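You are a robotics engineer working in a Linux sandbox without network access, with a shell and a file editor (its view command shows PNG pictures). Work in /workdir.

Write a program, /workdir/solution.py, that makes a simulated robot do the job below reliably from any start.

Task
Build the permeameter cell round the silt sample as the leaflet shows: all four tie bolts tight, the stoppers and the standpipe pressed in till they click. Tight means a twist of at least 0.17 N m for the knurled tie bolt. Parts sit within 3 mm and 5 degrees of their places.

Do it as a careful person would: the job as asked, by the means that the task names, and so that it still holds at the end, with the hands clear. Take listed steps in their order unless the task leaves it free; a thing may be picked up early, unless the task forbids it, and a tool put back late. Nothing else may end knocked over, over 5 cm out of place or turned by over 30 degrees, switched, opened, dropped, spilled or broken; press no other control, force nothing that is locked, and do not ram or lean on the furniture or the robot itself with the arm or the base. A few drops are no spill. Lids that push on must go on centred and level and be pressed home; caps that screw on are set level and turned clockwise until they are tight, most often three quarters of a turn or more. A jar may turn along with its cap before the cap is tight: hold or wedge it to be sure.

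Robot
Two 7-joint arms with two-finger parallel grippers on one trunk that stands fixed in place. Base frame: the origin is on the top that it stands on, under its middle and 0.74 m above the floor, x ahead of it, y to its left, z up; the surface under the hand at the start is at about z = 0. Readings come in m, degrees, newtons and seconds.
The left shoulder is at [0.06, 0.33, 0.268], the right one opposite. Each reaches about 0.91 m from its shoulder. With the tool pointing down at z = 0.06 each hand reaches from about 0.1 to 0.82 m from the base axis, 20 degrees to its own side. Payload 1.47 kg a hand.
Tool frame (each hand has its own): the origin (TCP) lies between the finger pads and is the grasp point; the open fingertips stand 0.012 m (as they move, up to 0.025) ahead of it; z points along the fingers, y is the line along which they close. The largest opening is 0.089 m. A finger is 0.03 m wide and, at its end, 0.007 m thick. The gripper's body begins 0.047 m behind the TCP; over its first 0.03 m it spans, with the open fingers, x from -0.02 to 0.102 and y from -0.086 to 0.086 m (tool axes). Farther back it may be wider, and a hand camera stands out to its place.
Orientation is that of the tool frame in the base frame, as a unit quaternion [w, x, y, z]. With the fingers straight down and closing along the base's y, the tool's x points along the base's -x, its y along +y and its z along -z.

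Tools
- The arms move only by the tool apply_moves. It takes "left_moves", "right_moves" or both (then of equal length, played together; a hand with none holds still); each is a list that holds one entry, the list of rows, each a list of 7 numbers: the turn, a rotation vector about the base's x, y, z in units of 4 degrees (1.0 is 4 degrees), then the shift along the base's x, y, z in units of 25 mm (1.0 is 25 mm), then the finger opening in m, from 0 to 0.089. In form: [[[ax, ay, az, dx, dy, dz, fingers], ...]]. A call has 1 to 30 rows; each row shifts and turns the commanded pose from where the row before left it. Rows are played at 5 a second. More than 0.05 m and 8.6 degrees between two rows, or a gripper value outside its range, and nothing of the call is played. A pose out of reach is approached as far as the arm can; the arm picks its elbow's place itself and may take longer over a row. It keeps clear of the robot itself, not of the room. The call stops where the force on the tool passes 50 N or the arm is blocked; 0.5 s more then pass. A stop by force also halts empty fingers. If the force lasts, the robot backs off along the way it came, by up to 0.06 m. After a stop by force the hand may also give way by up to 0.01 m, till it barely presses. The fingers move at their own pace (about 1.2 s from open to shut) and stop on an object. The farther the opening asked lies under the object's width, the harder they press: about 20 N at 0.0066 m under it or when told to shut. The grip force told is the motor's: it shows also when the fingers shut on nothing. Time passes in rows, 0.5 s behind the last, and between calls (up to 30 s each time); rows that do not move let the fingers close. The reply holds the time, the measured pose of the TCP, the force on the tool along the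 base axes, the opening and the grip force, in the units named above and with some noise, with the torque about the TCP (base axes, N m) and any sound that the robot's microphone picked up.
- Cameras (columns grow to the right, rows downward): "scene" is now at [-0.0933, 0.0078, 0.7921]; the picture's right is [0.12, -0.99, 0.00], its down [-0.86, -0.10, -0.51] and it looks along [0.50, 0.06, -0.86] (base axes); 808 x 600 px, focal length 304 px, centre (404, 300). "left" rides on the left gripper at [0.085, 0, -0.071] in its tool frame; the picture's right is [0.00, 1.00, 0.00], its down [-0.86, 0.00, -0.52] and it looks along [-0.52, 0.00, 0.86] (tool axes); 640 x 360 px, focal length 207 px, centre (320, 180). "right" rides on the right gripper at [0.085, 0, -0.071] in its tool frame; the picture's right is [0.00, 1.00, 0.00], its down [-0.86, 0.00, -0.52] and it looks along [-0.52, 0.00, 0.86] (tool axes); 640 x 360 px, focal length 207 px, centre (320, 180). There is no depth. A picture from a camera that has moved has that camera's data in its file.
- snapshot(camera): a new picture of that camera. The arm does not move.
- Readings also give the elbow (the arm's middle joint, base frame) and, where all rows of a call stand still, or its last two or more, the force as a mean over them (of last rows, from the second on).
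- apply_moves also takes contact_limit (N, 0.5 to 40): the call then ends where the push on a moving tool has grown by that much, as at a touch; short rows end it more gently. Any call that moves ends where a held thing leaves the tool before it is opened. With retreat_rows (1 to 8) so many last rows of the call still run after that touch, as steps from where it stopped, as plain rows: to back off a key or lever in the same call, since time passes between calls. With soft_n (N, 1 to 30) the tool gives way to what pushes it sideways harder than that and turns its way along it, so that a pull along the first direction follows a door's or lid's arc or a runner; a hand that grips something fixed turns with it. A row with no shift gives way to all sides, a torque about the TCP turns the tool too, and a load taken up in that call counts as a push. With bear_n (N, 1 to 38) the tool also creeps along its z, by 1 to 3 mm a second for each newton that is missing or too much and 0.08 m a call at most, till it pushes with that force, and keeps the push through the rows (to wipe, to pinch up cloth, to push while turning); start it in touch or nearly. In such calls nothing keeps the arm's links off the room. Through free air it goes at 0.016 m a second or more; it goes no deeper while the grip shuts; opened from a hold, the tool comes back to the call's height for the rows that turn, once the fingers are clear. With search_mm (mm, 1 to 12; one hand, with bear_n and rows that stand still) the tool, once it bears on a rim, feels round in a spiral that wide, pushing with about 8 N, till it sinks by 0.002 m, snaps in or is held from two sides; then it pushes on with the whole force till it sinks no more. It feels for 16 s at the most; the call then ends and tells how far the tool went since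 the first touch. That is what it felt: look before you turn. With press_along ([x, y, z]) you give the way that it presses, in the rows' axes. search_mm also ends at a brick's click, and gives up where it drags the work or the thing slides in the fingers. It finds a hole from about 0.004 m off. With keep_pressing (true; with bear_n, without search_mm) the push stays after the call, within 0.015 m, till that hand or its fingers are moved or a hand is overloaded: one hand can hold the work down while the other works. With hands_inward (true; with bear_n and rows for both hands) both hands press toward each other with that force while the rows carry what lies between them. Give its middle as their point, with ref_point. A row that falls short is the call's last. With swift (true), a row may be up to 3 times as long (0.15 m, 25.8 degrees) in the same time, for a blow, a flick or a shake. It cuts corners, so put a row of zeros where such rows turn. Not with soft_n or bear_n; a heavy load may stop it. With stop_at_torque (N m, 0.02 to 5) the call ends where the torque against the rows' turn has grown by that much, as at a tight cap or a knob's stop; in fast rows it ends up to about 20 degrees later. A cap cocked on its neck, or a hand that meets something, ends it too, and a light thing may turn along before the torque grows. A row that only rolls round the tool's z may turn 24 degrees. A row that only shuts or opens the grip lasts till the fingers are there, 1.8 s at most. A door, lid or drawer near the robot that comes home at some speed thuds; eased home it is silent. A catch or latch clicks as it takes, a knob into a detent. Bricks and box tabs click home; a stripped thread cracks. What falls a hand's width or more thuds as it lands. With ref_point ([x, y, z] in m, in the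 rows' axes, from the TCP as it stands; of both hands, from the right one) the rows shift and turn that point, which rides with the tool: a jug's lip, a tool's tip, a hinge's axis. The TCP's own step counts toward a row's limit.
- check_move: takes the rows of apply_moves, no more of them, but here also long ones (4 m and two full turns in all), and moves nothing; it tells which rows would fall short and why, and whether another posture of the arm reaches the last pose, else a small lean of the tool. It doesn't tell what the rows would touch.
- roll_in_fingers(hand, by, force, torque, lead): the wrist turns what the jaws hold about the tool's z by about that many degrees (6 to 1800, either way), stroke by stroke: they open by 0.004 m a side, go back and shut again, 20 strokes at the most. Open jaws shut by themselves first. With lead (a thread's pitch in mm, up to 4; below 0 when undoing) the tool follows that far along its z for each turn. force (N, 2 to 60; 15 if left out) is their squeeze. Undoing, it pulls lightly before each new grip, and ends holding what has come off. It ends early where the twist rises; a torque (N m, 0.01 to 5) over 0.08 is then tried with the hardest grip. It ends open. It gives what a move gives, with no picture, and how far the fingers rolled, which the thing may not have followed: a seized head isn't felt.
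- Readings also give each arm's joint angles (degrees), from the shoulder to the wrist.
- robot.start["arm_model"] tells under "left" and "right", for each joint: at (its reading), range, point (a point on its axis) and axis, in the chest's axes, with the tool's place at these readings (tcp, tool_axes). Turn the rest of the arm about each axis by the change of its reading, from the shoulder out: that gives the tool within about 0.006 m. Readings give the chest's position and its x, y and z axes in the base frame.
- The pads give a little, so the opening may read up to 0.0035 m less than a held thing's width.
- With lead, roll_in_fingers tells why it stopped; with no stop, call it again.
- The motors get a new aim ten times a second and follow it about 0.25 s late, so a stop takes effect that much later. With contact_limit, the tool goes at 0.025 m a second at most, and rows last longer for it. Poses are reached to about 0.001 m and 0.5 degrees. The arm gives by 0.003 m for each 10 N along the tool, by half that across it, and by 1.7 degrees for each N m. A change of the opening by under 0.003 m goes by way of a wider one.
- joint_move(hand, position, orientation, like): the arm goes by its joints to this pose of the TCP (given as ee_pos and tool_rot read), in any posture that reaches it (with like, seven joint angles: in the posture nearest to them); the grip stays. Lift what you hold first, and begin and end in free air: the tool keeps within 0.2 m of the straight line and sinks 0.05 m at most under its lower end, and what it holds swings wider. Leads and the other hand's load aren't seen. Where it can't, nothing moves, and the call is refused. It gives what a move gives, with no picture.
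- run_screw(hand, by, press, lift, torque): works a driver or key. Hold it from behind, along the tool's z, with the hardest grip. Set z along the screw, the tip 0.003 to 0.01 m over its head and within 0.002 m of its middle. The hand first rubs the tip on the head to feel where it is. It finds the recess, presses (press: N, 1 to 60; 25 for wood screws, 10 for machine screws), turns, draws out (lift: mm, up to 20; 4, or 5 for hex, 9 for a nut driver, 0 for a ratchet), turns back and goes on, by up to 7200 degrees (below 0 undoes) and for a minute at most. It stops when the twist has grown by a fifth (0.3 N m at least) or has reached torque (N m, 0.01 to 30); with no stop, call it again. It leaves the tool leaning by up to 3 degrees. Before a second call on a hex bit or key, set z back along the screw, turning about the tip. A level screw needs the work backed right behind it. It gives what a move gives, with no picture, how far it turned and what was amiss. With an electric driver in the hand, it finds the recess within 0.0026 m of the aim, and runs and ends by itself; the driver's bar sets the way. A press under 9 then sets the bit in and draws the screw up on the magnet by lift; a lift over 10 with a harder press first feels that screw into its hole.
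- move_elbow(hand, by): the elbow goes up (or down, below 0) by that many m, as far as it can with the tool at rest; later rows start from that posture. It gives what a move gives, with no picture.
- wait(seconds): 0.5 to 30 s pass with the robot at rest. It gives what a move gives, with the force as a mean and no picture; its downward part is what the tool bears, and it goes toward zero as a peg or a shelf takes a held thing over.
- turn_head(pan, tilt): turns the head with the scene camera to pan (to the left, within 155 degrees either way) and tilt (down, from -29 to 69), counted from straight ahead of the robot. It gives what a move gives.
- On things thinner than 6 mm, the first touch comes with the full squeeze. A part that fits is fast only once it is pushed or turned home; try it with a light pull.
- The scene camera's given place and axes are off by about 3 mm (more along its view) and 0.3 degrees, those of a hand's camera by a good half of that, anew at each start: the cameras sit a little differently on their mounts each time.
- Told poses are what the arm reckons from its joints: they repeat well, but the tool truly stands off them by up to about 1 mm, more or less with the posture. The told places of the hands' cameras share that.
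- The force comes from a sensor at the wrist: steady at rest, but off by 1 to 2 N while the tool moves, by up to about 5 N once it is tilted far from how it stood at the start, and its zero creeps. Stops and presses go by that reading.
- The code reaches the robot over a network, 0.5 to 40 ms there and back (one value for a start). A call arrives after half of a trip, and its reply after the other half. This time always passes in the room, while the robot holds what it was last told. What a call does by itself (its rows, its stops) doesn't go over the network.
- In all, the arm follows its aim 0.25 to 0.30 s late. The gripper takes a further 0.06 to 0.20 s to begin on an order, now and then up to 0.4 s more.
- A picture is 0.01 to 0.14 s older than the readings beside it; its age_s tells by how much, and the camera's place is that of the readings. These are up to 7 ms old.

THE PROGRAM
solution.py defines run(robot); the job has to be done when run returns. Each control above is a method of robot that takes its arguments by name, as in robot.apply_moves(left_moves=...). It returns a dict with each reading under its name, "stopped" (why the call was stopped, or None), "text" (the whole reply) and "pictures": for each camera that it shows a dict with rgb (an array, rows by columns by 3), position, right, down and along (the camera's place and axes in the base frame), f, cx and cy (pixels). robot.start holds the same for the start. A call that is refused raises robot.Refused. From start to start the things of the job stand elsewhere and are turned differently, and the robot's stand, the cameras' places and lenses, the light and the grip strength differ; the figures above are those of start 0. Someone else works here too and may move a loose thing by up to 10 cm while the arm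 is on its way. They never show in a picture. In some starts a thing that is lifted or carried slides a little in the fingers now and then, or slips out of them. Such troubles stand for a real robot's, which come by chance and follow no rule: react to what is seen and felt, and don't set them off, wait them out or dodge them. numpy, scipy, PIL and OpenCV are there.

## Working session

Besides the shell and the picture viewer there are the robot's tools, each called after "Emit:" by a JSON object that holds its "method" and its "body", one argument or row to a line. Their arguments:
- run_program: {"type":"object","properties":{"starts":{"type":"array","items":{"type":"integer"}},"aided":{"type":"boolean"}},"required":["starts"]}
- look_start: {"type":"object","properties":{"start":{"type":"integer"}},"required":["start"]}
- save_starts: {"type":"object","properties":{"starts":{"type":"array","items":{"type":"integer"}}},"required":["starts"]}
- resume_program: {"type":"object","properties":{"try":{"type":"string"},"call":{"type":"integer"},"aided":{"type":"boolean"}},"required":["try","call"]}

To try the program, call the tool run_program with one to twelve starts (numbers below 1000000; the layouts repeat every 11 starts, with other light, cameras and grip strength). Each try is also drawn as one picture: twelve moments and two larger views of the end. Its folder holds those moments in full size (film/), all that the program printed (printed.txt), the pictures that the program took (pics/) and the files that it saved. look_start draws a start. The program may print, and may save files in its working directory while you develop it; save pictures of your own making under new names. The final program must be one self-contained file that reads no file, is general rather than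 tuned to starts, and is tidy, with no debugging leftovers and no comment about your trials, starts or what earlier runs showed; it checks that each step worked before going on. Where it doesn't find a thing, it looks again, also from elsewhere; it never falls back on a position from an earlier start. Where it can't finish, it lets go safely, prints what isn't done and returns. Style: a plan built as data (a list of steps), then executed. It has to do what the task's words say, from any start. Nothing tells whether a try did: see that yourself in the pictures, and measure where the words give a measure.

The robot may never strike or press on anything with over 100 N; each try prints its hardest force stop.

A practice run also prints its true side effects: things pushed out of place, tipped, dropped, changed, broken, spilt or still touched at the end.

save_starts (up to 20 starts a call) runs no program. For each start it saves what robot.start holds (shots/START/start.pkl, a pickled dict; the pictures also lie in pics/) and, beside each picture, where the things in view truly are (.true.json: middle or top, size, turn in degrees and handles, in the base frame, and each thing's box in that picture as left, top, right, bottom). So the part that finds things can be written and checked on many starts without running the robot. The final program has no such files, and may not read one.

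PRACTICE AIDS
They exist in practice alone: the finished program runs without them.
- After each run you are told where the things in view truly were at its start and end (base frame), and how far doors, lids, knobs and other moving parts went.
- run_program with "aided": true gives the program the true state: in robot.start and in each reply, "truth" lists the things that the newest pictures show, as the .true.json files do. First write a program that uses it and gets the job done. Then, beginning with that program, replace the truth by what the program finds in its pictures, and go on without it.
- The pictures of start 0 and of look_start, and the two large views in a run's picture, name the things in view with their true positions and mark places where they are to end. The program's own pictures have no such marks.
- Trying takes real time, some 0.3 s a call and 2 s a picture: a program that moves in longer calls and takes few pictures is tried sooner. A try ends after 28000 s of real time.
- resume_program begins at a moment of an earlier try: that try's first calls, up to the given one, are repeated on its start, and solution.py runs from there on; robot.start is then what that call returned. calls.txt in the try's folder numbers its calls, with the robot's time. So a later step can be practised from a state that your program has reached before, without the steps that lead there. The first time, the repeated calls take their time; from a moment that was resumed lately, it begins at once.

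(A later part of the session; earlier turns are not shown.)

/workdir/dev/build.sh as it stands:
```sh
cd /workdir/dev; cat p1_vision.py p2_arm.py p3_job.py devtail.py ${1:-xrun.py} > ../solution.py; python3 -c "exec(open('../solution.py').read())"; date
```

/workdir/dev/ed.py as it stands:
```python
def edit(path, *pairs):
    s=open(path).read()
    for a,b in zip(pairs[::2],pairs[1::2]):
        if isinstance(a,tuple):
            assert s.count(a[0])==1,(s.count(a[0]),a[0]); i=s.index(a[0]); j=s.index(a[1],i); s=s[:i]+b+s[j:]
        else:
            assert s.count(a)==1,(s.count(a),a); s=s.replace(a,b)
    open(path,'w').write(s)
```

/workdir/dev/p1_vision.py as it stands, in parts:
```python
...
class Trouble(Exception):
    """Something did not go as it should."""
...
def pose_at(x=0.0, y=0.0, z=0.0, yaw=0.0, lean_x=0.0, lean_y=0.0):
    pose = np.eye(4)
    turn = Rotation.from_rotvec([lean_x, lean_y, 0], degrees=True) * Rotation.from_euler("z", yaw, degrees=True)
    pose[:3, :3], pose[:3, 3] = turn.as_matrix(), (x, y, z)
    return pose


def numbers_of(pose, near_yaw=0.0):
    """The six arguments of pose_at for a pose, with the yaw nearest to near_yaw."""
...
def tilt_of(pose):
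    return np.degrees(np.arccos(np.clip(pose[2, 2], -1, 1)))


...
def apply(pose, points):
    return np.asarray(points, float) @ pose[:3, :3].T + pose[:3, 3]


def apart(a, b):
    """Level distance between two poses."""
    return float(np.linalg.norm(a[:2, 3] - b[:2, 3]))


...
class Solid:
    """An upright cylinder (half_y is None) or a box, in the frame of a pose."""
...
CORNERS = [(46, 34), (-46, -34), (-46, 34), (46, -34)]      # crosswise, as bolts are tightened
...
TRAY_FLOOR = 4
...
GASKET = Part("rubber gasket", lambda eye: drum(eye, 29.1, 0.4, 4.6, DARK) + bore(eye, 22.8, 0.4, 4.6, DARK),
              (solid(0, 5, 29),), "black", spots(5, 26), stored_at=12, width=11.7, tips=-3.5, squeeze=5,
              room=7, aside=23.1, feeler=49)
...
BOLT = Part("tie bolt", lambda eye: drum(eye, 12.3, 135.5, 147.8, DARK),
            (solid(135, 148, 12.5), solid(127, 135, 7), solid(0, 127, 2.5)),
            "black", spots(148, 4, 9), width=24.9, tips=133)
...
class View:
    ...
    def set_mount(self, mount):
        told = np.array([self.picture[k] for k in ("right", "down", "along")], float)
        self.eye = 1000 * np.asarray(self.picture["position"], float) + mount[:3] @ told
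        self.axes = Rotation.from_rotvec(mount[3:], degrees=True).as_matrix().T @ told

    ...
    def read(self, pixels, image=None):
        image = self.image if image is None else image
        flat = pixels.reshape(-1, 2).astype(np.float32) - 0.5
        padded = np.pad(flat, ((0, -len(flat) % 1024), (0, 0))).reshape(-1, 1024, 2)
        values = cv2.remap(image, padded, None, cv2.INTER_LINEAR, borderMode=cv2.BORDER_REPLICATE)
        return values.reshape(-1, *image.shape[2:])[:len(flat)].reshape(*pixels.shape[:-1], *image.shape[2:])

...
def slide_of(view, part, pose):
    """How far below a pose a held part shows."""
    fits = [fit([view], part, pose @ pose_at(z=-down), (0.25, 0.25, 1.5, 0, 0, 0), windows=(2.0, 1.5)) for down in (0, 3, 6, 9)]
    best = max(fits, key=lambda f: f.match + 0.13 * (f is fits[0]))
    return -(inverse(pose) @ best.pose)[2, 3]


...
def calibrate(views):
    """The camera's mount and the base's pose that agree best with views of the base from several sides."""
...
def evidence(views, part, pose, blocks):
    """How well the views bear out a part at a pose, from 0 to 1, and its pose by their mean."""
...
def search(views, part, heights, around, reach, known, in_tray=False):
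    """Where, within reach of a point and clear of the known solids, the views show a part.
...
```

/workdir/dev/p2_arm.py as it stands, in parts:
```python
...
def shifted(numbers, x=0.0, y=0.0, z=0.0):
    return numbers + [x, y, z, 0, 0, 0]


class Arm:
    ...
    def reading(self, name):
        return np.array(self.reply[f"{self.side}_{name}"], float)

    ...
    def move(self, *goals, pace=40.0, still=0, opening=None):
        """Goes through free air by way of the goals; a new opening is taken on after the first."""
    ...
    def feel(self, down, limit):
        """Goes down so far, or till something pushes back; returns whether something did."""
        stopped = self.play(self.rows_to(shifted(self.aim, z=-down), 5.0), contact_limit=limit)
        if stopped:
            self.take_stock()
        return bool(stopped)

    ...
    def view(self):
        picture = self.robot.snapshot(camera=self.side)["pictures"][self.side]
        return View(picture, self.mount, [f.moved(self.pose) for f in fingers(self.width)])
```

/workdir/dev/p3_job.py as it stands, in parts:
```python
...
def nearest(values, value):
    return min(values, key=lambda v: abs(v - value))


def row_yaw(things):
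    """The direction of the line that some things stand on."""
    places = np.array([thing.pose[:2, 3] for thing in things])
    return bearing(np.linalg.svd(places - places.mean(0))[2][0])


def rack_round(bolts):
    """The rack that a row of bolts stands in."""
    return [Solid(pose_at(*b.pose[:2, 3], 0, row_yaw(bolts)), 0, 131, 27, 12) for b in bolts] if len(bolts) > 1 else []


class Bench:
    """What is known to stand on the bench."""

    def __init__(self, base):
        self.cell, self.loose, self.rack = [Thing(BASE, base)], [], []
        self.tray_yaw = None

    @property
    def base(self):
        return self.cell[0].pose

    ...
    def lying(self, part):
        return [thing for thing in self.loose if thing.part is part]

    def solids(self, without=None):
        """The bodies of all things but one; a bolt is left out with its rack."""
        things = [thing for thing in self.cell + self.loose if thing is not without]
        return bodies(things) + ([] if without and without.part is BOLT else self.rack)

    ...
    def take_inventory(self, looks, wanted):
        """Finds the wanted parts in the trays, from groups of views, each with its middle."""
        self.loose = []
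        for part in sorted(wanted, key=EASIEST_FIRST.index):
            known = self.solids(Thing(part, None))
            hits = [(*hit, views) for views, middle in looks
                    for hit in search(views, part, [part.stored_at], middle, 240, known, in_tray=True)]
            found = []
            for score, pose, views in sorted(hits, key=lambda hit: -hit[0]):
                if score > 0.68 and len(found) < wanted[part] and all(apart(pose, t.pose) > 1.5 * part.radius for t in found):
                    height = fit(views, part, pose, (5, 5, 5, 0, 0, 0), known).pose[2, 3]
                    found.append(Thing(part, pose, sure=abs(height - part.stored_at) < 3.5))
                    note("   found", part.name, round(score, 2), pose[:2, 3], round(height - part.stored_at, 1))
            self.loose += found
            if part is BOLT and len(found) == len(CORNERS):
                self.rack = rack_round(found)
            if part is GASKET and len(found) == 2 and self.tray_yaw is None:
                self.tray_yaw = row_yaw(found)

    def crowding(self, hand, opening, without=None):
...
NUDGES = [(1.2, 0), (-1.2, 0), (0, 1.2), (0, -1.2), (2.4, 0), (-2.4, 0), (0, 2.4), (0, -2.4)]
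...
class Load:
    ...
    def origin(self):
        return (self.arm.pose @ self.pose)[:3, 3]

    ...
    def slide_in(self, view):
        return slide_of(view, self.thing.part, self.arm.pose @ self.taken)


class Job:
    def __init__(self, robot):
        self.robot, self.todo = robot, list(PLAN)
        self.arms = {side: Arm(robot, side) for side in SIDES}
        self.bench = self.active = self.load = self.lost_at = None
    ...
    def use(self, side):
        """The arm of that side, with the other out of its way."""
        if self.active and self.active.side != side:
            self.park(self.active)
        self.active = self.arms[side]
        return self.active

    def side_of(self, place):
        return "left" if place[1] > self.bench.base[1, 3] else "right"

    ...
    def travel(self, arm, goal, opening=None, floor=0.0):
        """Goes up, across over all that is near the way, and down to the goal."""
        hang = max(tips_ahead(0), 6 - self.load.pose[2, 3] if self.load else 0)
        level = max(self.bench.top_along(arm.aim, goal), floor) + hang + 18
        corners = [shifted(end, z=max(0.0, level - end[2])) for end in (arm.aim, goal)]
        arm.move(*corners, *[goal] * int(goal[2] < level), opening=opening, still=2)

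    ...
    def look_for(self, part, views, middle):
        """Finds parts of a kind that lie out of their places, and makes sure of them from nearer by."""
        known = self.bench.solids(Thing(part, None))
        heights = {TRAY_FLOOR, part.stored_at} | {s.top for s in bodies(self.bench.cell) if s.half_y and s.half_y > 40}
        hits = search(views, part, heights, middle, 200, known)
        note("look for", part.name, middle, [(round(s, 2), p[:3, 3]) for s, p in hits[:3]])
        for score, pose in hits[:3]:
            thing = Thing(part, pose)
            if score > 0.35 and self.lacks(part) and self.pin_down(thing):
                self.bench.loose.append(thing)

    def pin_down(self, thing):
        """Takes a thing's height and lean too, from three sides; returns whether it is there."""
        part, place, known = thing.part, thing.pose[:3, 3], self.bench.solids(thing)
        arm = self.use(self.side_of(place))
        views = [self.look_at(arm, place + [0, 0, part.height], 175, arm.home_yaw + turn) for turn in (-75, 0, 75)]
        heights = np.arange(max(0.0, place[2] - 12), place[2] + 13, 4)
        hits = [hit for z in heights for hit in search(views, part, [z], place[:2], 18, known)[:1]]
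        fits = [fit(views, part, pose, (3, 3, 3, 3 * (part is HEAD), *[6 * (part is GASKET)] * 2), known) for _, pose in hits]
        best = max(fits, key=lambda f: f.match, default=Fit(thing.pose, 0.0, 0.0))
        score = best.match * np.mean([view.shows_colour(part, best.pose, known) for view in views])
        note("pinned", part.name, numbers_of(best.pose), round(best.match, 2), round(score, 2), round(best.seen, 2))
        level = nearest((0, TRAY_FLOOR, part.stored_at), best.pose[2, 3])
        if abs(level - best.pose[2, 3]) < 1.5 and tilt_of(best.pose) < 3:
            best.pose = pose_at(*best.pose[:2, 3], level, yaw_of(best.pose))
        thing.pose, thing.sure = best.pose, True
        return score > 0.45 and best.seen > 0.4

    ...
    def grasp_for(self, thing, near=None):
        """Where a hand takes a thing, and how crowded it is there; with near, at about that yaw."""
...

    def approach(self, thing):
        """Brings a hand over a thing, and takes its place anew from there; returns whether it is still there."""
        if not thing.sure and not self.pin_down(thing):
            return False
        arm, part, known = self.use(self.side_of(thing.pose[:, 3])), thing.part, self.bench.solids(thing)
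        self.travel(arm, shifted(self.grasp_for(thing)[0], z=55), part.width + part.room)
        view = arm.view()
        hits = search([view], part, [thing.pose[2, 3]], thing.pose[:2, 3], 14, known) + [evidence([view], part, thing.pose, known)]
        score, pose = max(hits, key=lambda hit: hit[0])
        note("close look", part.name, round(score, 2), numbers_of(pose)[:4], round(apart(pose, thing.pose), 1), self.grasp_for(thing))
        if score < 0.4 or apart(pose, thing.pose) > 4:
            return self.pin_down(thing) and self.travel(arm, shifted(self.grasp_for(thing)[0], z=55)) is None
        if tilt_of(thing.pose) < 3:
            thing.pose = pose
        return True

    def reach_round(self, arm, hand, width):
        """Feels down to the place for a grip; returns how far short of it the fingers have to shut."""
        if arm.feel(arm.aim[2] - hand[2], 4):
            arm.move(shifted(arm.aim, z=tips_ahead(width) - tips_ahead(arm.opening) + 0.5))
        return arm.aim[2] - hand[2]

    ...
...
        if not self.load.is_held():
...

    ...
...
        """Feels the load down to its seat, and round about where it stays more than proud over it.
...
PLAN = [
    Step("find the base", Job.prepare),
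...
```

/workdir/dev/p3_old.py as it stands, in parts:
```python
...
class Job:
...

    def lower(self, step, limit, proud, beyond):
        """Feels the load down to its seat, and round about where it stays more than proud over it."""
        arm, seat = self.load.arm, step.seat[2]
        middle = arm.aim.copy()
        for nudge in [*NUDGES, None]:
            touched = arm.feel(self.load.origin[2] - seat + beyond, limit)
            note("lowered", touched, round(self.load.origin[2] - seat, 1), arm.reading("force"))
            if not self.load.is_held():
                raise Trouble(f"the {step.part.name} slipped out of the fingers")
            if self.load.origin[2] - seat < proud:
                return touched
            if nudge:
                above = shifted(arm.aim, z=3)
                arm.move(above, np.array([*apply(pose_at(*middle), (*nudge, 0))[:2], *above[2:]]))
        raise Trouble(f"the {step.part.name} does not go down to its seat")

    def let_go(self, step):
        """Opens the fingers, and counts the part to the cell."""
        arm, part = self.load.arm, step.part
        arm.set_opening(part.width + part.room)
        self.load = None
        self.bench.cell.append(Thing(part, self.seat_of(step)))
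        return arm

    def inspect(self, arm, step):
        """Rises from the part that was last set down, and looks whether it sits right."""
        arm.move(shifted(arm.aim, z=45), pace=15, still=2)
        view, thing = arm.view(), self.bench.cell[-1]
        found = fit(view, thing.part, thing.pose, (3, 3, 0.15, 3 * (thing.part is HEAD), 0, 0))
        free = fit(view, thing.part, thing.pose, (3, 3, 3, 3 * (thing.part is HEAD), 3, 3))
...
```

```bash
    def check_load(self):
        if not self.load.is_held():
            raise Trouble(f"the {self.load.thing.part.name} slipped out of the fingers")

    def bring(self, step):
        """Fetches the step's part and lines it up over its seat."""
        if self.load is None:
            self.fetch(step.part)
        load, arm, part = self.load, self.load.arm, step.part

        def yaws():
            return self.yaws(arm, yaw_of(self.seat_of(step)) - yaw_of(load.pose) if part in (HEAD, RING) else None)

        yaw = self.best_yaw(arm, lambda y: self.hand_for(step, y), part.width + part.room, yaws())
        self.travel(arm, shifted(self.hand_for(step, yaw), z=step.entry))
        self.check_load()
        view = arm.view()
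        slid = load.slide_in(view) - load.shown
        load.slid = slid if slid > 1.8 else 0.0
        note("slid", round(slid, 1))
        self.watch_cell(arm, view)
        arm.align(shifted(self.hand_for(step, nearest(yaws(), yaw)), z=step.entry - 6), load.pose[:3, 3])
        note("lined up", self.load.origin - self.seat_of(step)[:3, 3])
        return arm

    def lower(self, step, limit, proud, beyond, lift=3):
        """Feels the load down to its seat, and round about where it stays more than proud over it.

        Returns whether it is surely down: one that has slid in the fingers only seems to stay up.
        """
        load, seat = self.load, step.seat[2]
        arm, middle, lowest = load.arm, load.arm.aim.copy(), (np.inf, None)
        for nudge in [*NUDGES, None, None]:
            arm.feel(load.origin[2] - seat + beyond, limit)
            self.check_load()
            over = load.origin[2] - seat
            note("lowered", bool(arm.reply["stopped"]), round(over, 1), arm.reading("force"))
            if over < proud or (middle is None and over < proud + 8):
                return over + load.slid < proud
            lowest = min(lowest, (over, [*arm.aim[:2]]), key=lambda stop: stop[0] + 0.8 * (stop is not lowest))
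            if middle is not None:
                place = apply(pose_at(*middle), (*nudge, 0))[:2] if nudge else lowest[1]
                middle, above = middle if nudge else None, shifted(arm.aim, z=lift)
                arm.move(above, np.array([*place, *above[2:]]))
        raise Trouble(f"the {step.part.name} does not go down to its seat")

    def let_go(self, step):
        """Opens the fingers, and counts the part to the cell."""
        self.load.arm.set_opening(step.part.width + step.part.room)
        self.load = None
        self.bench.cell.append(Thing(step.part, self.seat_of(step), step=step))

    def is_placed(self, step):
        return self.bench.cell[-1].step is step

    def looks_seated(self, thing):
        """Rises from a part that was set down, and looks whether it sits right."""
        arm, part = self.active, thing.part
        clear = thing.pose[2, 3] + max(part.tips + 45, part.height + 10) + tips_ahead(part.width)
        arm.move(shifted(arm.aim, z=max(0.0, clear - arm.aim[2])), pace=15, still=2)
        found = fit([arm.view()], part, thing.pose, (3, 3, 0.05, 3 * (part is HEAD), 0, 0))
        note("placed", part.name, numbers_of(inverse(thing.pose) @ found.pose)[:4], round(found.match, 2), round(found.seen, 2))
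        off, turn = apart(found.pose, thing.pose), wrap(yaw_of(found.pose) - yaw_of(thing.pose))
        if part is HEAD and found.match > 0.6:
            thing.pose = pose_at(*found.pose[:2, 3], thing.pose[2, 3], yaw_of(found.pose))
        return found.match > 0.45 and off < 2.5 and abs(turn) < 3

    def over_top(self, thing):
        """Brings the fingertips over a thing's top; returns the hand's height at which they should meet it."""
        arm, part = self.active, thing.part
        hand = np.array([*thing.pose[:2, 3], thing.pose[2, 3] + part.height + tips_ahead(part.feeler), arm.aim[3], 0, 0])
        arm.move(shifted(arm.aim, z=max(0.0, hand[2] + 14 - arm.aim[2])), shifted(hand, z=14), opening=part.feeler, still=3)
        return hand[2]

    def probe(self, thing, beyond=2.5):
        """Feels for a thing's top; returns how far over its place that is, or None if nothing is met."""
        arm, height = self.active, self.over_top(thing)
        met = arm.feel(14 + beyond, 2.5)
        over = arm.pose[2, 3] - height
        arm.move(shifted(arm.aim, z=12))
        note("probed", thing.part.name, met, round(over, 1))
        return over if met else None

    def centre(self, step):
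        """Pushes a part toward the middle of its seat, with the fingers on either side of it."""
        arm, part, seat = self.active, step.part, self.seat_of(step)
        width = part.width if part is HEAD else 2 * part.radius

        def hand_at(yaw):
            return np.array([*seat[:2, 3], seat[2, 3] + part.tips + tips_ahead(width), yaw, 0, 0])

        yaws = self.yaws(arm, yaw_of(seat)) if part is HEAD else [y for y in self.yaws(arm) if 65 < abs(y - arm.aim[3]) < 115]
        hand = hand_at(self.best_yaw(arm, hand_at, width + 12, yaws, self.bench.cell[-1]))
        self.travel(arm, shifted(hand, z=part.height - part.tips + 14), width + 12)
        if self.reach_round(arm, hand, width) < 6:
            hand, across = arm.aim, apply(pose_at(yaw=hand[3]), (0, 0.8, 0))
            arm.set_opening(width + 0.5)
            arm.move(shifted(hand, *across), shifted(hand, *-across), hand)
            arm.set_opening(width + 12)

    def settle(self, step, felt_down):
        """Makes sure that the part last set down is on its seat, and helps it there."""
        thing = self.bench.cell[-1]
        for helped in range(5):
            looks_right = self.looks_seated(thing)
            if looks_right and felt_down:
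                return
            over = self.probe(thing, 0.0 if thing.part is BUSH and looks_right else 2.5)    # spare the loose head plate
            if over is None and not looks_right:
                self.bench.cell.pop()
                self.lost_at = thing.pose[:2, 3]
                raise Trouble(f"the {thing.part.name} is not on its seat")
            if (over or 0) < 1.8 and (looks_right or helped > 1):
                return
            self.centre(step)
            felt_down = False
        raise Trouble(f"the {thing.part.name} does not settle on its seat")

    # ---- the kinds of step

    def set_down(self, step, sure=True, **feeling):
        felt_down = False
        if not self.is_placed(step):
            self.bring(step)
            felt_down = self.lower(step, **feeling)
            self.let_go(step)
        self.settle(step, sure and felt_down)

    def stack(self, step):
        """Sets a part down on the one before."""
        self.set_down(step, limit=3, proud=2.8, beyond=3)

    def drop_round(self, step):
        """Lets a gasket down over a stone, till the inner finger rests on that, and drops it round it."""
        self.set_down(step, sure=False, limit=3, proud=17, beyond=0)

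    def set_in(self, step):
        """Sets a bush in its hole, without pushing on the loose head plate."""
        self.set_down(step, limit=2, proud=2.2, beyond=-0.3)

    def insert(self, step):
        """Passes a bolt through its bush into its socket."""
        self.bring(step)
        self.lower(step, limit=2.5, proud=3.5, beyond=3)
        self.let_go(step)

    def plug(self, step):
        """Presses a part into its port till it clicks."""
        if not self.is_placed(step):
            arm = self.bring(step)
            arm.clicked = False
            self.lower(step, limit=3, proud=8, beyond=0)
            for force, options in ((7, {}), (11, {"search_mm": 3})):
                if not arm.clicked:
                    arm.bear(force, **options)
                    note("pressed", force, arm.clicked, self.load.origin - self.seat_of(step)[:3, 3], arm.reading("force"))
            if not arm.clicked and self.load.origin[2] - step.seat[2] > 4:
                raise Trouble(f"the {step.part.name} does not enter its port")
            self.let_go(step)
        arm, thing = self.active, self.bench.cell[-1]
        if not arm.clicked:
            self.over_top(thing)
            arm.feel(17, 3)
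            arm.bear(22)
        if not self.looks_seated(thing) or not arm.clicked:
            over = self.probe(thing)
            if over is None:
                self.bench.cell.pop()
                self.lost_at = thing.pose[:2, 3]
            if over is None or over > 1.5:
                arm.clicked = False
                raise Trouble(f"the {step.part.name} is not home")

    # ---- the bolts

    def bolt_at(self, corner):
        return next(thing for thing in self.bench.cell if thing.part is BOLT and thing.step.seat[:2] == corner)

    def grip_on(self, bolt):
        """The place of the hand that holds a bolt's knob."""
        return np.array([*bolt.pose[:2, 3], bolt.pose[2, 3] + BOLT.tips + tips_ahead(BOLT.width)])

    def reach_knob(self, bolt):
        """Brings the open fingers round a bolt's knob."""
        arm, grip = self.active, self.grip_on(bolt)
        if np.linalg.norm(grip - arm.aim[:3]) > 5:
            hand = np.array([*grip, arm.mid_wrist + np.clip(arm.wrist_angle, -100, 100), 0, 0])
            arm.move(shifted(arm.aim, z=max(0.0, grip[2] + 28 - arm.aim[2])), shifted(hand, z=28), opening=BOLT.width + BOLT.room)
            if arm.feel(28, 5):
                raise Trouble("the fingers met something on their way round a knob")
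        return arm

    def run_down(self, step):
        """Spins a bolt down to the step's height with long strokes, and feels that it has got there."""
        bolt = self.bolt_at(step.seat[:2])
        arm, way = self.reach_knob(bolt), bolt.pose[2, 3] - step.seat[2]
        strokes = int(np.ceil(way / THREAD_PITCH * 360 / STROKE - 0.1))
        for _ in range(strokes):
            turn, grip = way / THREAD_PITCH * 360 / strokes, self.grip_on(bolt)
            start = np.array([*grip, arm.mid_wrist + turn / 2, 0, 0])
            rows = arm.rows_to(np.array([*grip, arm.aim[3], 0, 0])) + arm.rows_to(start)
            rows += arm.rows_at_rest(1, BOLT.width - BOLT.squeeze) + arm.rows_to(start - [0, 0, way / strokes, turn, 0, 0])
            stopped = arm.play(rows + arm.rows_at_rest(1, BOLT.width + 7))
            arm.take_stock(0.5)
            if stopped:
                arm.set_opening(BOLT.width + BOLT.room)
                raise Trouble(f"the stroke was stopped ({stopped})")
            bolt.pose = pose_at(z=-way / strokes) @ bolt.pose
        if way > 2:
            over = self.probe(bolt)
            if over is None:
                raise Trouble("the knob is not to be felt")
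            bolt.pose = pose_at(z=over) @ bolt.pose
            if over > 1.5:
                raise Trouble("the bolt did not go down as it was turned")

    def tighten(self, step):
        """Goes round the bolts crosswise, a little at a time, till each is tight and the others stay so."""
        tight = 0
        for corner in islice(cycle(CORNERS), 24):
            bolt = self.bolt_at(corner)
            arm = self.reach_knob(bolt)
            arm.reply = self.robot.roll_in_fingers(hand=arm.side, by=240, lead=THREAD_PITCH, torque=TORQUE)
            arm.take_stock()
            arm.opening, rolled = arm.width, arm.reply["fingers rolled"]
            bolt.pose = pose_at(z=-THREAD_PITCH * rolled / 360) @ bolt.pose
            note("tightened", corner, rolled, arm.reply["stopped"], round(bolt.pose[2, 3], 1))
            tight = 0 if "torque" not in str(arm.reply["stopped"]) else tight + 1 if rolled < 35 else 1
            if tight == len(CORNERS):
                self.bench.built(HEAD).pose[2, 3] = step.seat[2]
                return
        raise Trouble("the bolts do not come tight")

    # ---- when things go wrong

    def recover(self):
        """Takes stock of what the working hand holds, and lifts it clear."""
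        arm = self.active
        if arm:
            arm.take_stock()
            if self.load and not self.load.is_held():
                arm.set_opening(self.load.thing.part.width + self.load.thing.part.room)
                self.load, self.lost_at = None, self.load.origin[:2]
            arm.play(arm.rows_to(shifted(arm.aim, z=20), 10))
            arm.take_stock()

    def put_back(self):
        """Puts what is held back where it was taken from."""
        arm, part = self.load.arm, self.load.thing.part
        yaw = self.load.thing.failed[-1]
        home = pose_at(*self.load.thing.pose[:3, 3], yaw + yaw_of(self.load.pose))
        self.travel(arm, shifted(numbers_of(home @ inverse(self.load.pose), yaw), z=part.height))
        arm.feel(part.height + 2, 3)
        arm.set_opening(part.width + part.room)
        self.load = None

    def attempt(self, words, action, *arguments):
        """Tries an action, and again where it fails; returns whether it worked."""
        for _ in range(TRIES):
            try:
                note("STEP", words)
                action(self, *arguments)
                return True
            except (Trouble, self.robot.Refused) as trouble:
                print(f"{words}: {trouble}")
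                note("TROUBLE", trouble)
                self.recover()
        return False

    def withdraw(self):
        """Puts back what is held, and gets the working hand clear."""
        if self.load:
            self.put_back()
        if self.active:
            self.park(self.active)

    def carry_out(self):
        while self.todo and self.attempt(self.todo[0].words, self.todo[0].action, self.todo[0]):
            self.todo.pop(0)
        self.attempt("withdraw", Job.withdraw)
        print("Not done: " + ", ".join(step.words for step in self.todo) if self.todo else "The cell is built.")


# ---------------------------------------------------------------- the plan

@dataclass(frozen=True, eq=False)
class Step:
    words: str
    action: Callable
    part: Part = None           # the part that the step builds in
    on: Part = BASE             # the plate in whose axes its seat is given
    seat: tuple = (0, 0, 0)     # x and y in those axes, and the height over the bench
    entry: float = 20           # how far over the seat the part arrives


def at_corners(words, action, height, **more):
    return [Step(f"{words} {k}", action, on=HEAD, seat=(*corner, height), **more) for k, corner in enumerate(CORNERS, 1)]


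PLAN = [
    Step("find the base", Job.prepare),
    Step("find the parts", Job.survey),
    Step("lay the lower stone", Job.stack, STONE, seat=(0, 0, 21)),
    Step("put on the lower gasket", Job.drop_round, GASKET, seat=(0, 0, 25), entry=25),
    Step("stand the sample ring", Job.stack, RING, seat=(0, 0, 30)),
    Step("lay the upper stone", Job.stack, STONE, seat=(0, 0, 82)),
    Step("put on the upper gasket", Job.drop_round, GASKET, seat=(0, 0, 86), entry=25),
    Step("stand the spring", Job.stack, SPRING, seat=(0, 0, 95), entry=16),
    Step("put on the collar", Job.stack, COLLAR, seat=(0, 0, 91), entry=54),
    Step("put on the head plate", Job.stack, HEAD, seat=(0, 0, 130.8)),
    *at_corners("set in bush", Job.set_in, 140.5, part=BUSH),
    *chain(*zip(at_corners("put in bolt", Job.insert, 30.8, part=BOLT, entry=139),
                at_corners("start bolt", Job.run_down, 26.7))),
    *at_corners("snug bolt", Job.run_down, 25.9),
    *at_corners("draw down bolt", Job.run_down, 25.1),
    Step("tighten the bolts", Job.tighten, seat=(0, 0, 129.9)),
    Step("press in stopper 1", Job.plug, STOPPER, HEAD, (-PORT_PITCH, 0, 158), entry=23),
    Step("press in stopper 2", Job.plug, STOPPER, HEAD, (PORT_PITCH, 0, 158), entry=23),
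    Step("press in the standpipe", Job.plug, PIPE, HEAD, (0, 0, 158), entry=38),
]


def run(robot):
    Job(robot).carry_out()
E
sh build.sh; cat t_inv.py
```

```text
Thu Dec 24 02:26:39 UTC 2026
from t_bundle import *
import time,sys
def truth(D):
    T=D['start']['truth']; T=T if isinstance(T,list) else T['things']
    for n,name,kw,r in D['log']:
        if len(r.get('truth') or [])>len(T): T=r['truth']
    nm={'cell head plate':HEAD,'knurled tie bolt':BOLT}
    P={p.name:p for p in (STONE,GASKET,RING,SPRING,COLLAR,BUSH)}; P.update(nm)
    out=[(P[t['name']],1000*np.array(t['centre'][:2])) for t in T if t['name'] in P]
    b=[p for q,p in out if q is BOLT]; u=(b[2]-b[0])/108; n=np.array([u[1],-u[0]]); out.append((BOLT,b[2]+54*u)); c=b[0]+81*u
    out+=[(STOPPER,c+74*n-60*u),(STOPPER,c+74*n),(PIPE,c+74*n+60*u)]
    return out
COUNT={HEAD:1,RING:1,STONE:2,STOPPER:2,BUSH:4,BOLT:4,PIPE:1,GASKET:2,SPRING:1,COLLAR:1}
if __name__=='__main__':
 for s in map(int,sys.argv[2:]):
  run=f'{sys.argv[1]}_start{s}'
  D=pickle.load(open(f'../runs/{run}/log.pkl','rb')); T=truth(D)
  for side,sg in (('left',1),('right',-1)):
    W=views(run,side); t0=time.time(); m,base=calibrate(W[:3]); W=W[3:6]
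    for v in W: v.set_mount(m)
    known=BASE.body(base); txt=''
    for part,n in COUNT.items():
        F=search(W,part,[part.stored_at],(470,base[1,3]+290*sg),230,known,True)
        row=[]
        for sc,p in F:
            e=min(np.linalg.norm(p[:2,3]-q) for pp,q in T if pp is part)
            if e<8: row.append('%.2f/%.0f'%(sc,e)); known+=part.body(p)
            elif sc>0.4: row.append('X%.2f(%d,%d)'%(sc,*(p[:2,3]-[0,base[1,3]])))
        if row: txt+=' %s:'%part.name.split()[-1][:4]+','.join(row)
    print(s,side[0],m.round(1).tolist() if s==11 else '','%.0fs'%(time.time()-t0),txt,flush=True)
```

```bash
cd /workdir/dev; python3 - <<'E'
from ed import edit
edit('p3_job.py',
("    def lower(self, step","    def let_go"),'''    def lower(self, step, limit, proud, beyond):
        """Feels the load down to its seat, and round about where it stays more than proud over it.

        Returns whether it is surely down: one that has slid in the fingers only seems to stay up.
        """
        load, arm, stops = self.load, self.load.arm, []
        middle = pose_at(*arm.aim)

        def sink(nudge):
            if stops:
                above = shifted(arm.aim, z=3)
                arm.move(above, np.array([*apply(middle, (*nudge, 0))[:2], *above[2:]]))
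            arm.feel(load.origin[2] - step.seat[2] + beyond, limit)
            self.check_load()
            if not stops and load.origin[2] - step.seat[2] > proud:
                load.watch(arm.view())
            note("lowered", bool(arm.reply["stopped"]), round(load.origin[2] - step.seat[2], 1), arm.reading("force"))
            return load.origin[2] - step.seat[2]

        for nudge in [(0, 0), *NUDGES]:
            over = sink(nudge)
            if over < proud:
                return over + load.slid < proud
            stops.append((over + 0.8 * any(nudge), nudge))
        if sink(min(stops)[1]) > proud + 8:
            raise Trouble(f"the {step.part.name} does not go down to its seat")
        return False

''',
"""        return slide_of(view, self.thing.part, self.arm.pose @ self.taken)
""","""        return slide_of(view, self.thing.part, self.arm.pose @ self.taken)

    def watch(self, view):
        slid = self.slide_in(view) - self.shown
        self.slid = slid if slid > 1.8 else 0.0
        note("slid", round(slid, 1))
""",
"""        slid = load.slide_in(view) - load.shown
        load.slid = slid if slid > 1.8 else 0.0
        note("slid", round(slid, 1))
""","""        load.watch(view)
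""",
("    def approach(self","    def reach_round"),'''    def approach(self, thing):
        """Brings a hand over a thing, and takes its place anew from there; returns whether it is still there."""
        part, known = thing.part, self.bench.solids(thing)
        for _ in range(2):
            if not thing.sure and not self.pin_down(thing):
                break
            arm = self.use(self.side_of(thing.pose[:, 3]))
            self.travel(arm, shifted(self.grasp_for(thing)[0], z=55), part.width + part.room)
            if tilt_of(thing.pose) > 3:
                return True
            views = [arm.view()]
            hits = search(views, part, [thing.pose[2, 3]], thing.pose[:2, 3], 14, known) + [evidence(views, part, thing.pose, known)]
            score, pose = max(hits, key=lambda hit: hit[0])
            note("close look", part.name, round(score, 2), numbers_of(pose)[:4], round(apart(pose, thing.pose), 1), self.grasp_for(thing))
            thing.sure = score > 0.35 and apart(pose, thing.pose) < 4
            if thing.sure:
                thing.pose = pose
                return True
        return False

''',
"self.lower(step, limit=2.5, proud=3.5, beyond=3)","self.lower(step, limit=2.5, proud=12, beyond=3)",
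)
E
sh build.sh; cat > t_tmp.py <<'E'
from t_bundle import *
exec(open('p3_job.py').read())
from t_inv import truth
import time
def note(*a):
    global txt
    txt+=' %s:%.2f/%.1f'%(a[1].split()[-1][:4],a[2],a[4])
for s in map(int,sys.argv[1:]):
    run=f'017_start{s}'; looks=[]; txt=''; t0=time.time()
    for side,sg in (('right',-1),('left',1)):
        W=views(run,side); m,base=calibrate(W[:3]); W=W[3:6]
        for v in W: v.set_mount(m)
        looks.append((W,(470,base[1,3]+280*sg)))
    b=Bench(base); b.take_inventory(looks,Counter(st.part for st in PLAN if st.part)); print(s,len(b.loose),'%.0fs'%(time.time()-t0),txt,flush=True)
E
(python3 t_tmp.py 11 12 13 14 15 16 & python3 t_tmp.py 17 18 19 20 21; wait)
```

```text
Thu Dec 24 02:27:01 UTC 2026
17 19 15s  plat:0.90/2.1 ring:0.97/0.0 ston:1.00/1.1 ston:1.00/1.0 stop:1.00/-1.2 stop:1.00/-1.5 bush:0.98/-0.6 bush:0.98/-0.6 bush:0.94/-0.3 bush:0.94/-0.5 bolt:0.99/-2.2 bolt:0.98/-2.5 bolt:0.97/-2.7 bolt:0.93/-2.4 stan:0.79/1.0 gask:0.92/-0.9 gask:0.90/-0.6 spri:0.94/0.0 coll:0.82/0.9
11 19 15s  plat:0.86/2.5 ring:0.82/0.5 ston:0.99/1.6 ston:0.91/2.0 stop:1.00/-1.0 stop:1.00/-0.8 bush:1.00/0.1 bush:0.98/-0.2 bush:0.96/-0.4 bush:0.88/-0.3 bolt:0.98/-1.9 bolt:0.95/-2.0 bolt:0.87/-1.9 bolt:0.72/-1.7 stan:0.98/0.1 gask:0.86/-0.7 gask:0.85/-0.5 spri:0.93/0.4 coll:0.79/-2.4
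12 19 15s  plat:0.92/2.8 ring:0.97/-0.2 ston:1.00/0.6 ston:1.00/0.3 stop:1.00/-0.0 stop:1.00/-0.2 bush:0.98/0.9 bush:0.97/1.0 bush:0.96/0.5 bush:0.93/0.3 bolt:0.97/-0.7 bolt:0.94/-1.3 bolt:0.90/-1.4 bolt:0.89/-1.1 stan:0.80/1.8 gask:0.92/-1.3 gask:0.91/-1.5 spri:0.97/-0.2 coll:0.75/-1.3
18 19 17s  plat:0.90/2.4 ring:0.85/-0.1 ston:1.00/2.3 ston:0.98/1.8 stop:1.00/-0.9 stop:1.00/-1.1 bush:1.00/-0.1 bush:0.98/-0.1 bush:0.96/-0.2 bush:0.86/-0.1 bolt:1.00/-1.7 bolt:0.98/-1.8 bolt:0.97/-1.7 bolt:0.74/-1.7 stan:0.90/0.3 gask:0.90/-0.9 gask:0.84/-0.9 spri:0.93/-0.2 coll:0.75/-2.1
13 19 16s  plat:0.90/1.5 ring:0.91/-0.1 ston:0.91/1.9 ston:0.85/3.0 stop:1.00/-1.0 stop:1.00/-0.8 bush:1.00/-0.1 bush:0.99/-0.4 bush:0.98/-0.4 bush:0.95/-0.7 bolt:0.99/-1.2 bolt:0.97/-1.1 bolt:0.95/-1.2 bolt:0.93/-1.5 stan:0.98/-0.1 gask:0.89/-1.4 gask:0.82/-1.3 spri:0.92/0.2 coll:0.80/-2.2
19 19 17s  plat:0.91/1.9 ring:0.96/-0.2 ston:1.00/0.7 ston:1.00/0.3 stop:1.00/-0.6 stop:1.00/-0.5 bush:1.00/-0.8 bush:0.99/-0.1 bush:0.98/-0.2 bush:0.97/-0.6 bolt:0.98/-1.3 bolt:0.96/-0.9 bolt:0.96/-0.9 bolt:0.72/-0.8 stan:0.96/0.1 gask:0.94/-0.9 gask:0.88/-0.9 spri:0.94/0.1 coll:0.72/-4.1
14 19 15s  plat:0.91/1.0 ring:0.97/-0.1 ston:1.00/1.1 ston:1.00/2.1 stop:1.00/-1.1 stop:1.00/-1.2 bush:0.98/-1.0 bush:0.96/-1.0 bush:0.92/-1.3 bush:0.82/-1.0 bolt:1.00/-1.5 bolt:0.98/-1.8 bolt:0.97/-1.4 bolt:0.75/-0.4 stan:0.97/-0.1 gask:0.92/-0.2 gask:0.86/-0.6 spri:0.96/0.5 coll:0.82/0.1
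20 18 17s  plat:0.88/1.2 ring:0.94/-0.2 ston:1.00/1.9 ston:1.00/2.2 stop:1.00/-1.2 stop:1.00/-1.2 bush:1.00/-0.5 bush:0.96/-0.3 bush:0.94/-0.2 bush:0.87/-1.2 bolt:0.95/-2.2 bolt:0.94/-2.3 bolt:0.93/-2.3 stan:0.99/0.3 gask:0.86/-1.2 gask:0.80/-0.9 spri:0.87/-0.3 coll:0.72/-1.8
15 19 17s  plat:0.89/1.4 ring:0.96/-0.7 ston:1.00/1.1 ston:1.00/-0.6 stop:1.00/-1.6 stop:1.00/-1.0 bush:1.00/-1.0 bush:0.96/-0.9 bush:0.94/-1.1 bush:0.83/-0.4 bolt:0.95/-1.6 bolt:0.95/-1.6 bolt:0.94/-1.4 bolt:0.73/-0.5 stan:0.98/-0.6 gask:0.84/-1.2 gask:0.83/-1.5 spri:0.96/0.4 coll:0.77/-0.8
21 19 17s  plat:0.91/1.0 ring:0.98/-0.7 ston:1.00/0.5 ston:1.00/0.5 stop:1.00/-1.5 stop:1.00/-1.8 bush:1.00/-1.7 bush:0.99/-1.6 bush:0.96/-1.4 bush:0.89/-1.0 bolt:0.97/-2.3 bolt:0.97/-2.5 bolt:0.96/-2.5 bolt:0.94/-1.7 stan:0.97/-1.3 gask:0.90/-1.8 gask:0.83/-1.8 spri:0.88/-0.5 coll:0.82/-2.1
16 19 16s  plat:0.91/1.2 ring:0.96/0.6 ston:1.00/1.4 ston:1.00/1.4 stop:1.00/-0.8 stop:1.00/-1.1 bush:0.99/-0.7 bush:0.94/-1.0 bush:0.87/-0.8 bush:0.83/-0.8 bolt:0.98/-1.1 bolt:0.97/-1.2 bolt:0.95/-1.0 bolt:0.75/-0.5 stan:0.98/0.5 gask:0.83/-1.3 gask:0.79/-0.7 spri:0.94/0.4 coll:0.84/0.6
```

```bash
cd /workdir/dev; python3 - <<'E'
from ed import edit
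edit('p3_job.py',
"sure=abs(height - part.stored_at) < 3.5","sure=abs(height - part.stored_at) < 4.5",
"""            if part is BOLT and len(found) == len(CORNERS):
                self.rack = rack_round(found)
            if part is GASKET and len(found) == 2 and self.tray_yaw is None:
                self.tray_yaw = row_yaw(found)
""","""            self.infer_holders()

    def infer_holders(self):
        \"\"\"Takes the bolts' rack and the direction of the gaskets' rest from the parts that they hold.\"\"\"
        bolts, gaskets = ([thing for thing in self.lying(part) if thing.is_stored] for part in (BOLT, GASKET))
        if len(bolts) >= max(2, len(self.rack)):
            self.rack = [Solid(pose_at(*bolt.pose[:2, 3], 0, row_yaw(bolts)), 0, 131, 27, 12) for bolt in bolts]
        if len(gaskets) == 2 and self.tray_yaw is None:
            self.tray_yaw = row_yaw(gaskets)
""",
("def rack_round","class Bench"),"",
"""                self.bench.loose.append(thing)

    def pin_down""","""                self.bench.loose.append(thing)
                self.bench.infer_holders()

    def pin_down""",
"""        level = nearest((0, TRAY_FLOOR, part.stored_at), best.pose[2, 3])
        if abs(level - best.pose[2, 3]) < 1.5 and tilt_of(best.pose) < 3:
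""","""        level = min((0, TRAY_FLOOR, part.stored_at), key=lambda z: abs(z - best.pose[2, 3]) - 1.5 * (z == part.stored_at))
        if abs(level - best.pose[2, 3]) < 3 and tilt_of(best.pose) < 3:
""")
E
sh build.sh
```

```text
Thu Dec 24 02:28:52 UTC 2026
```

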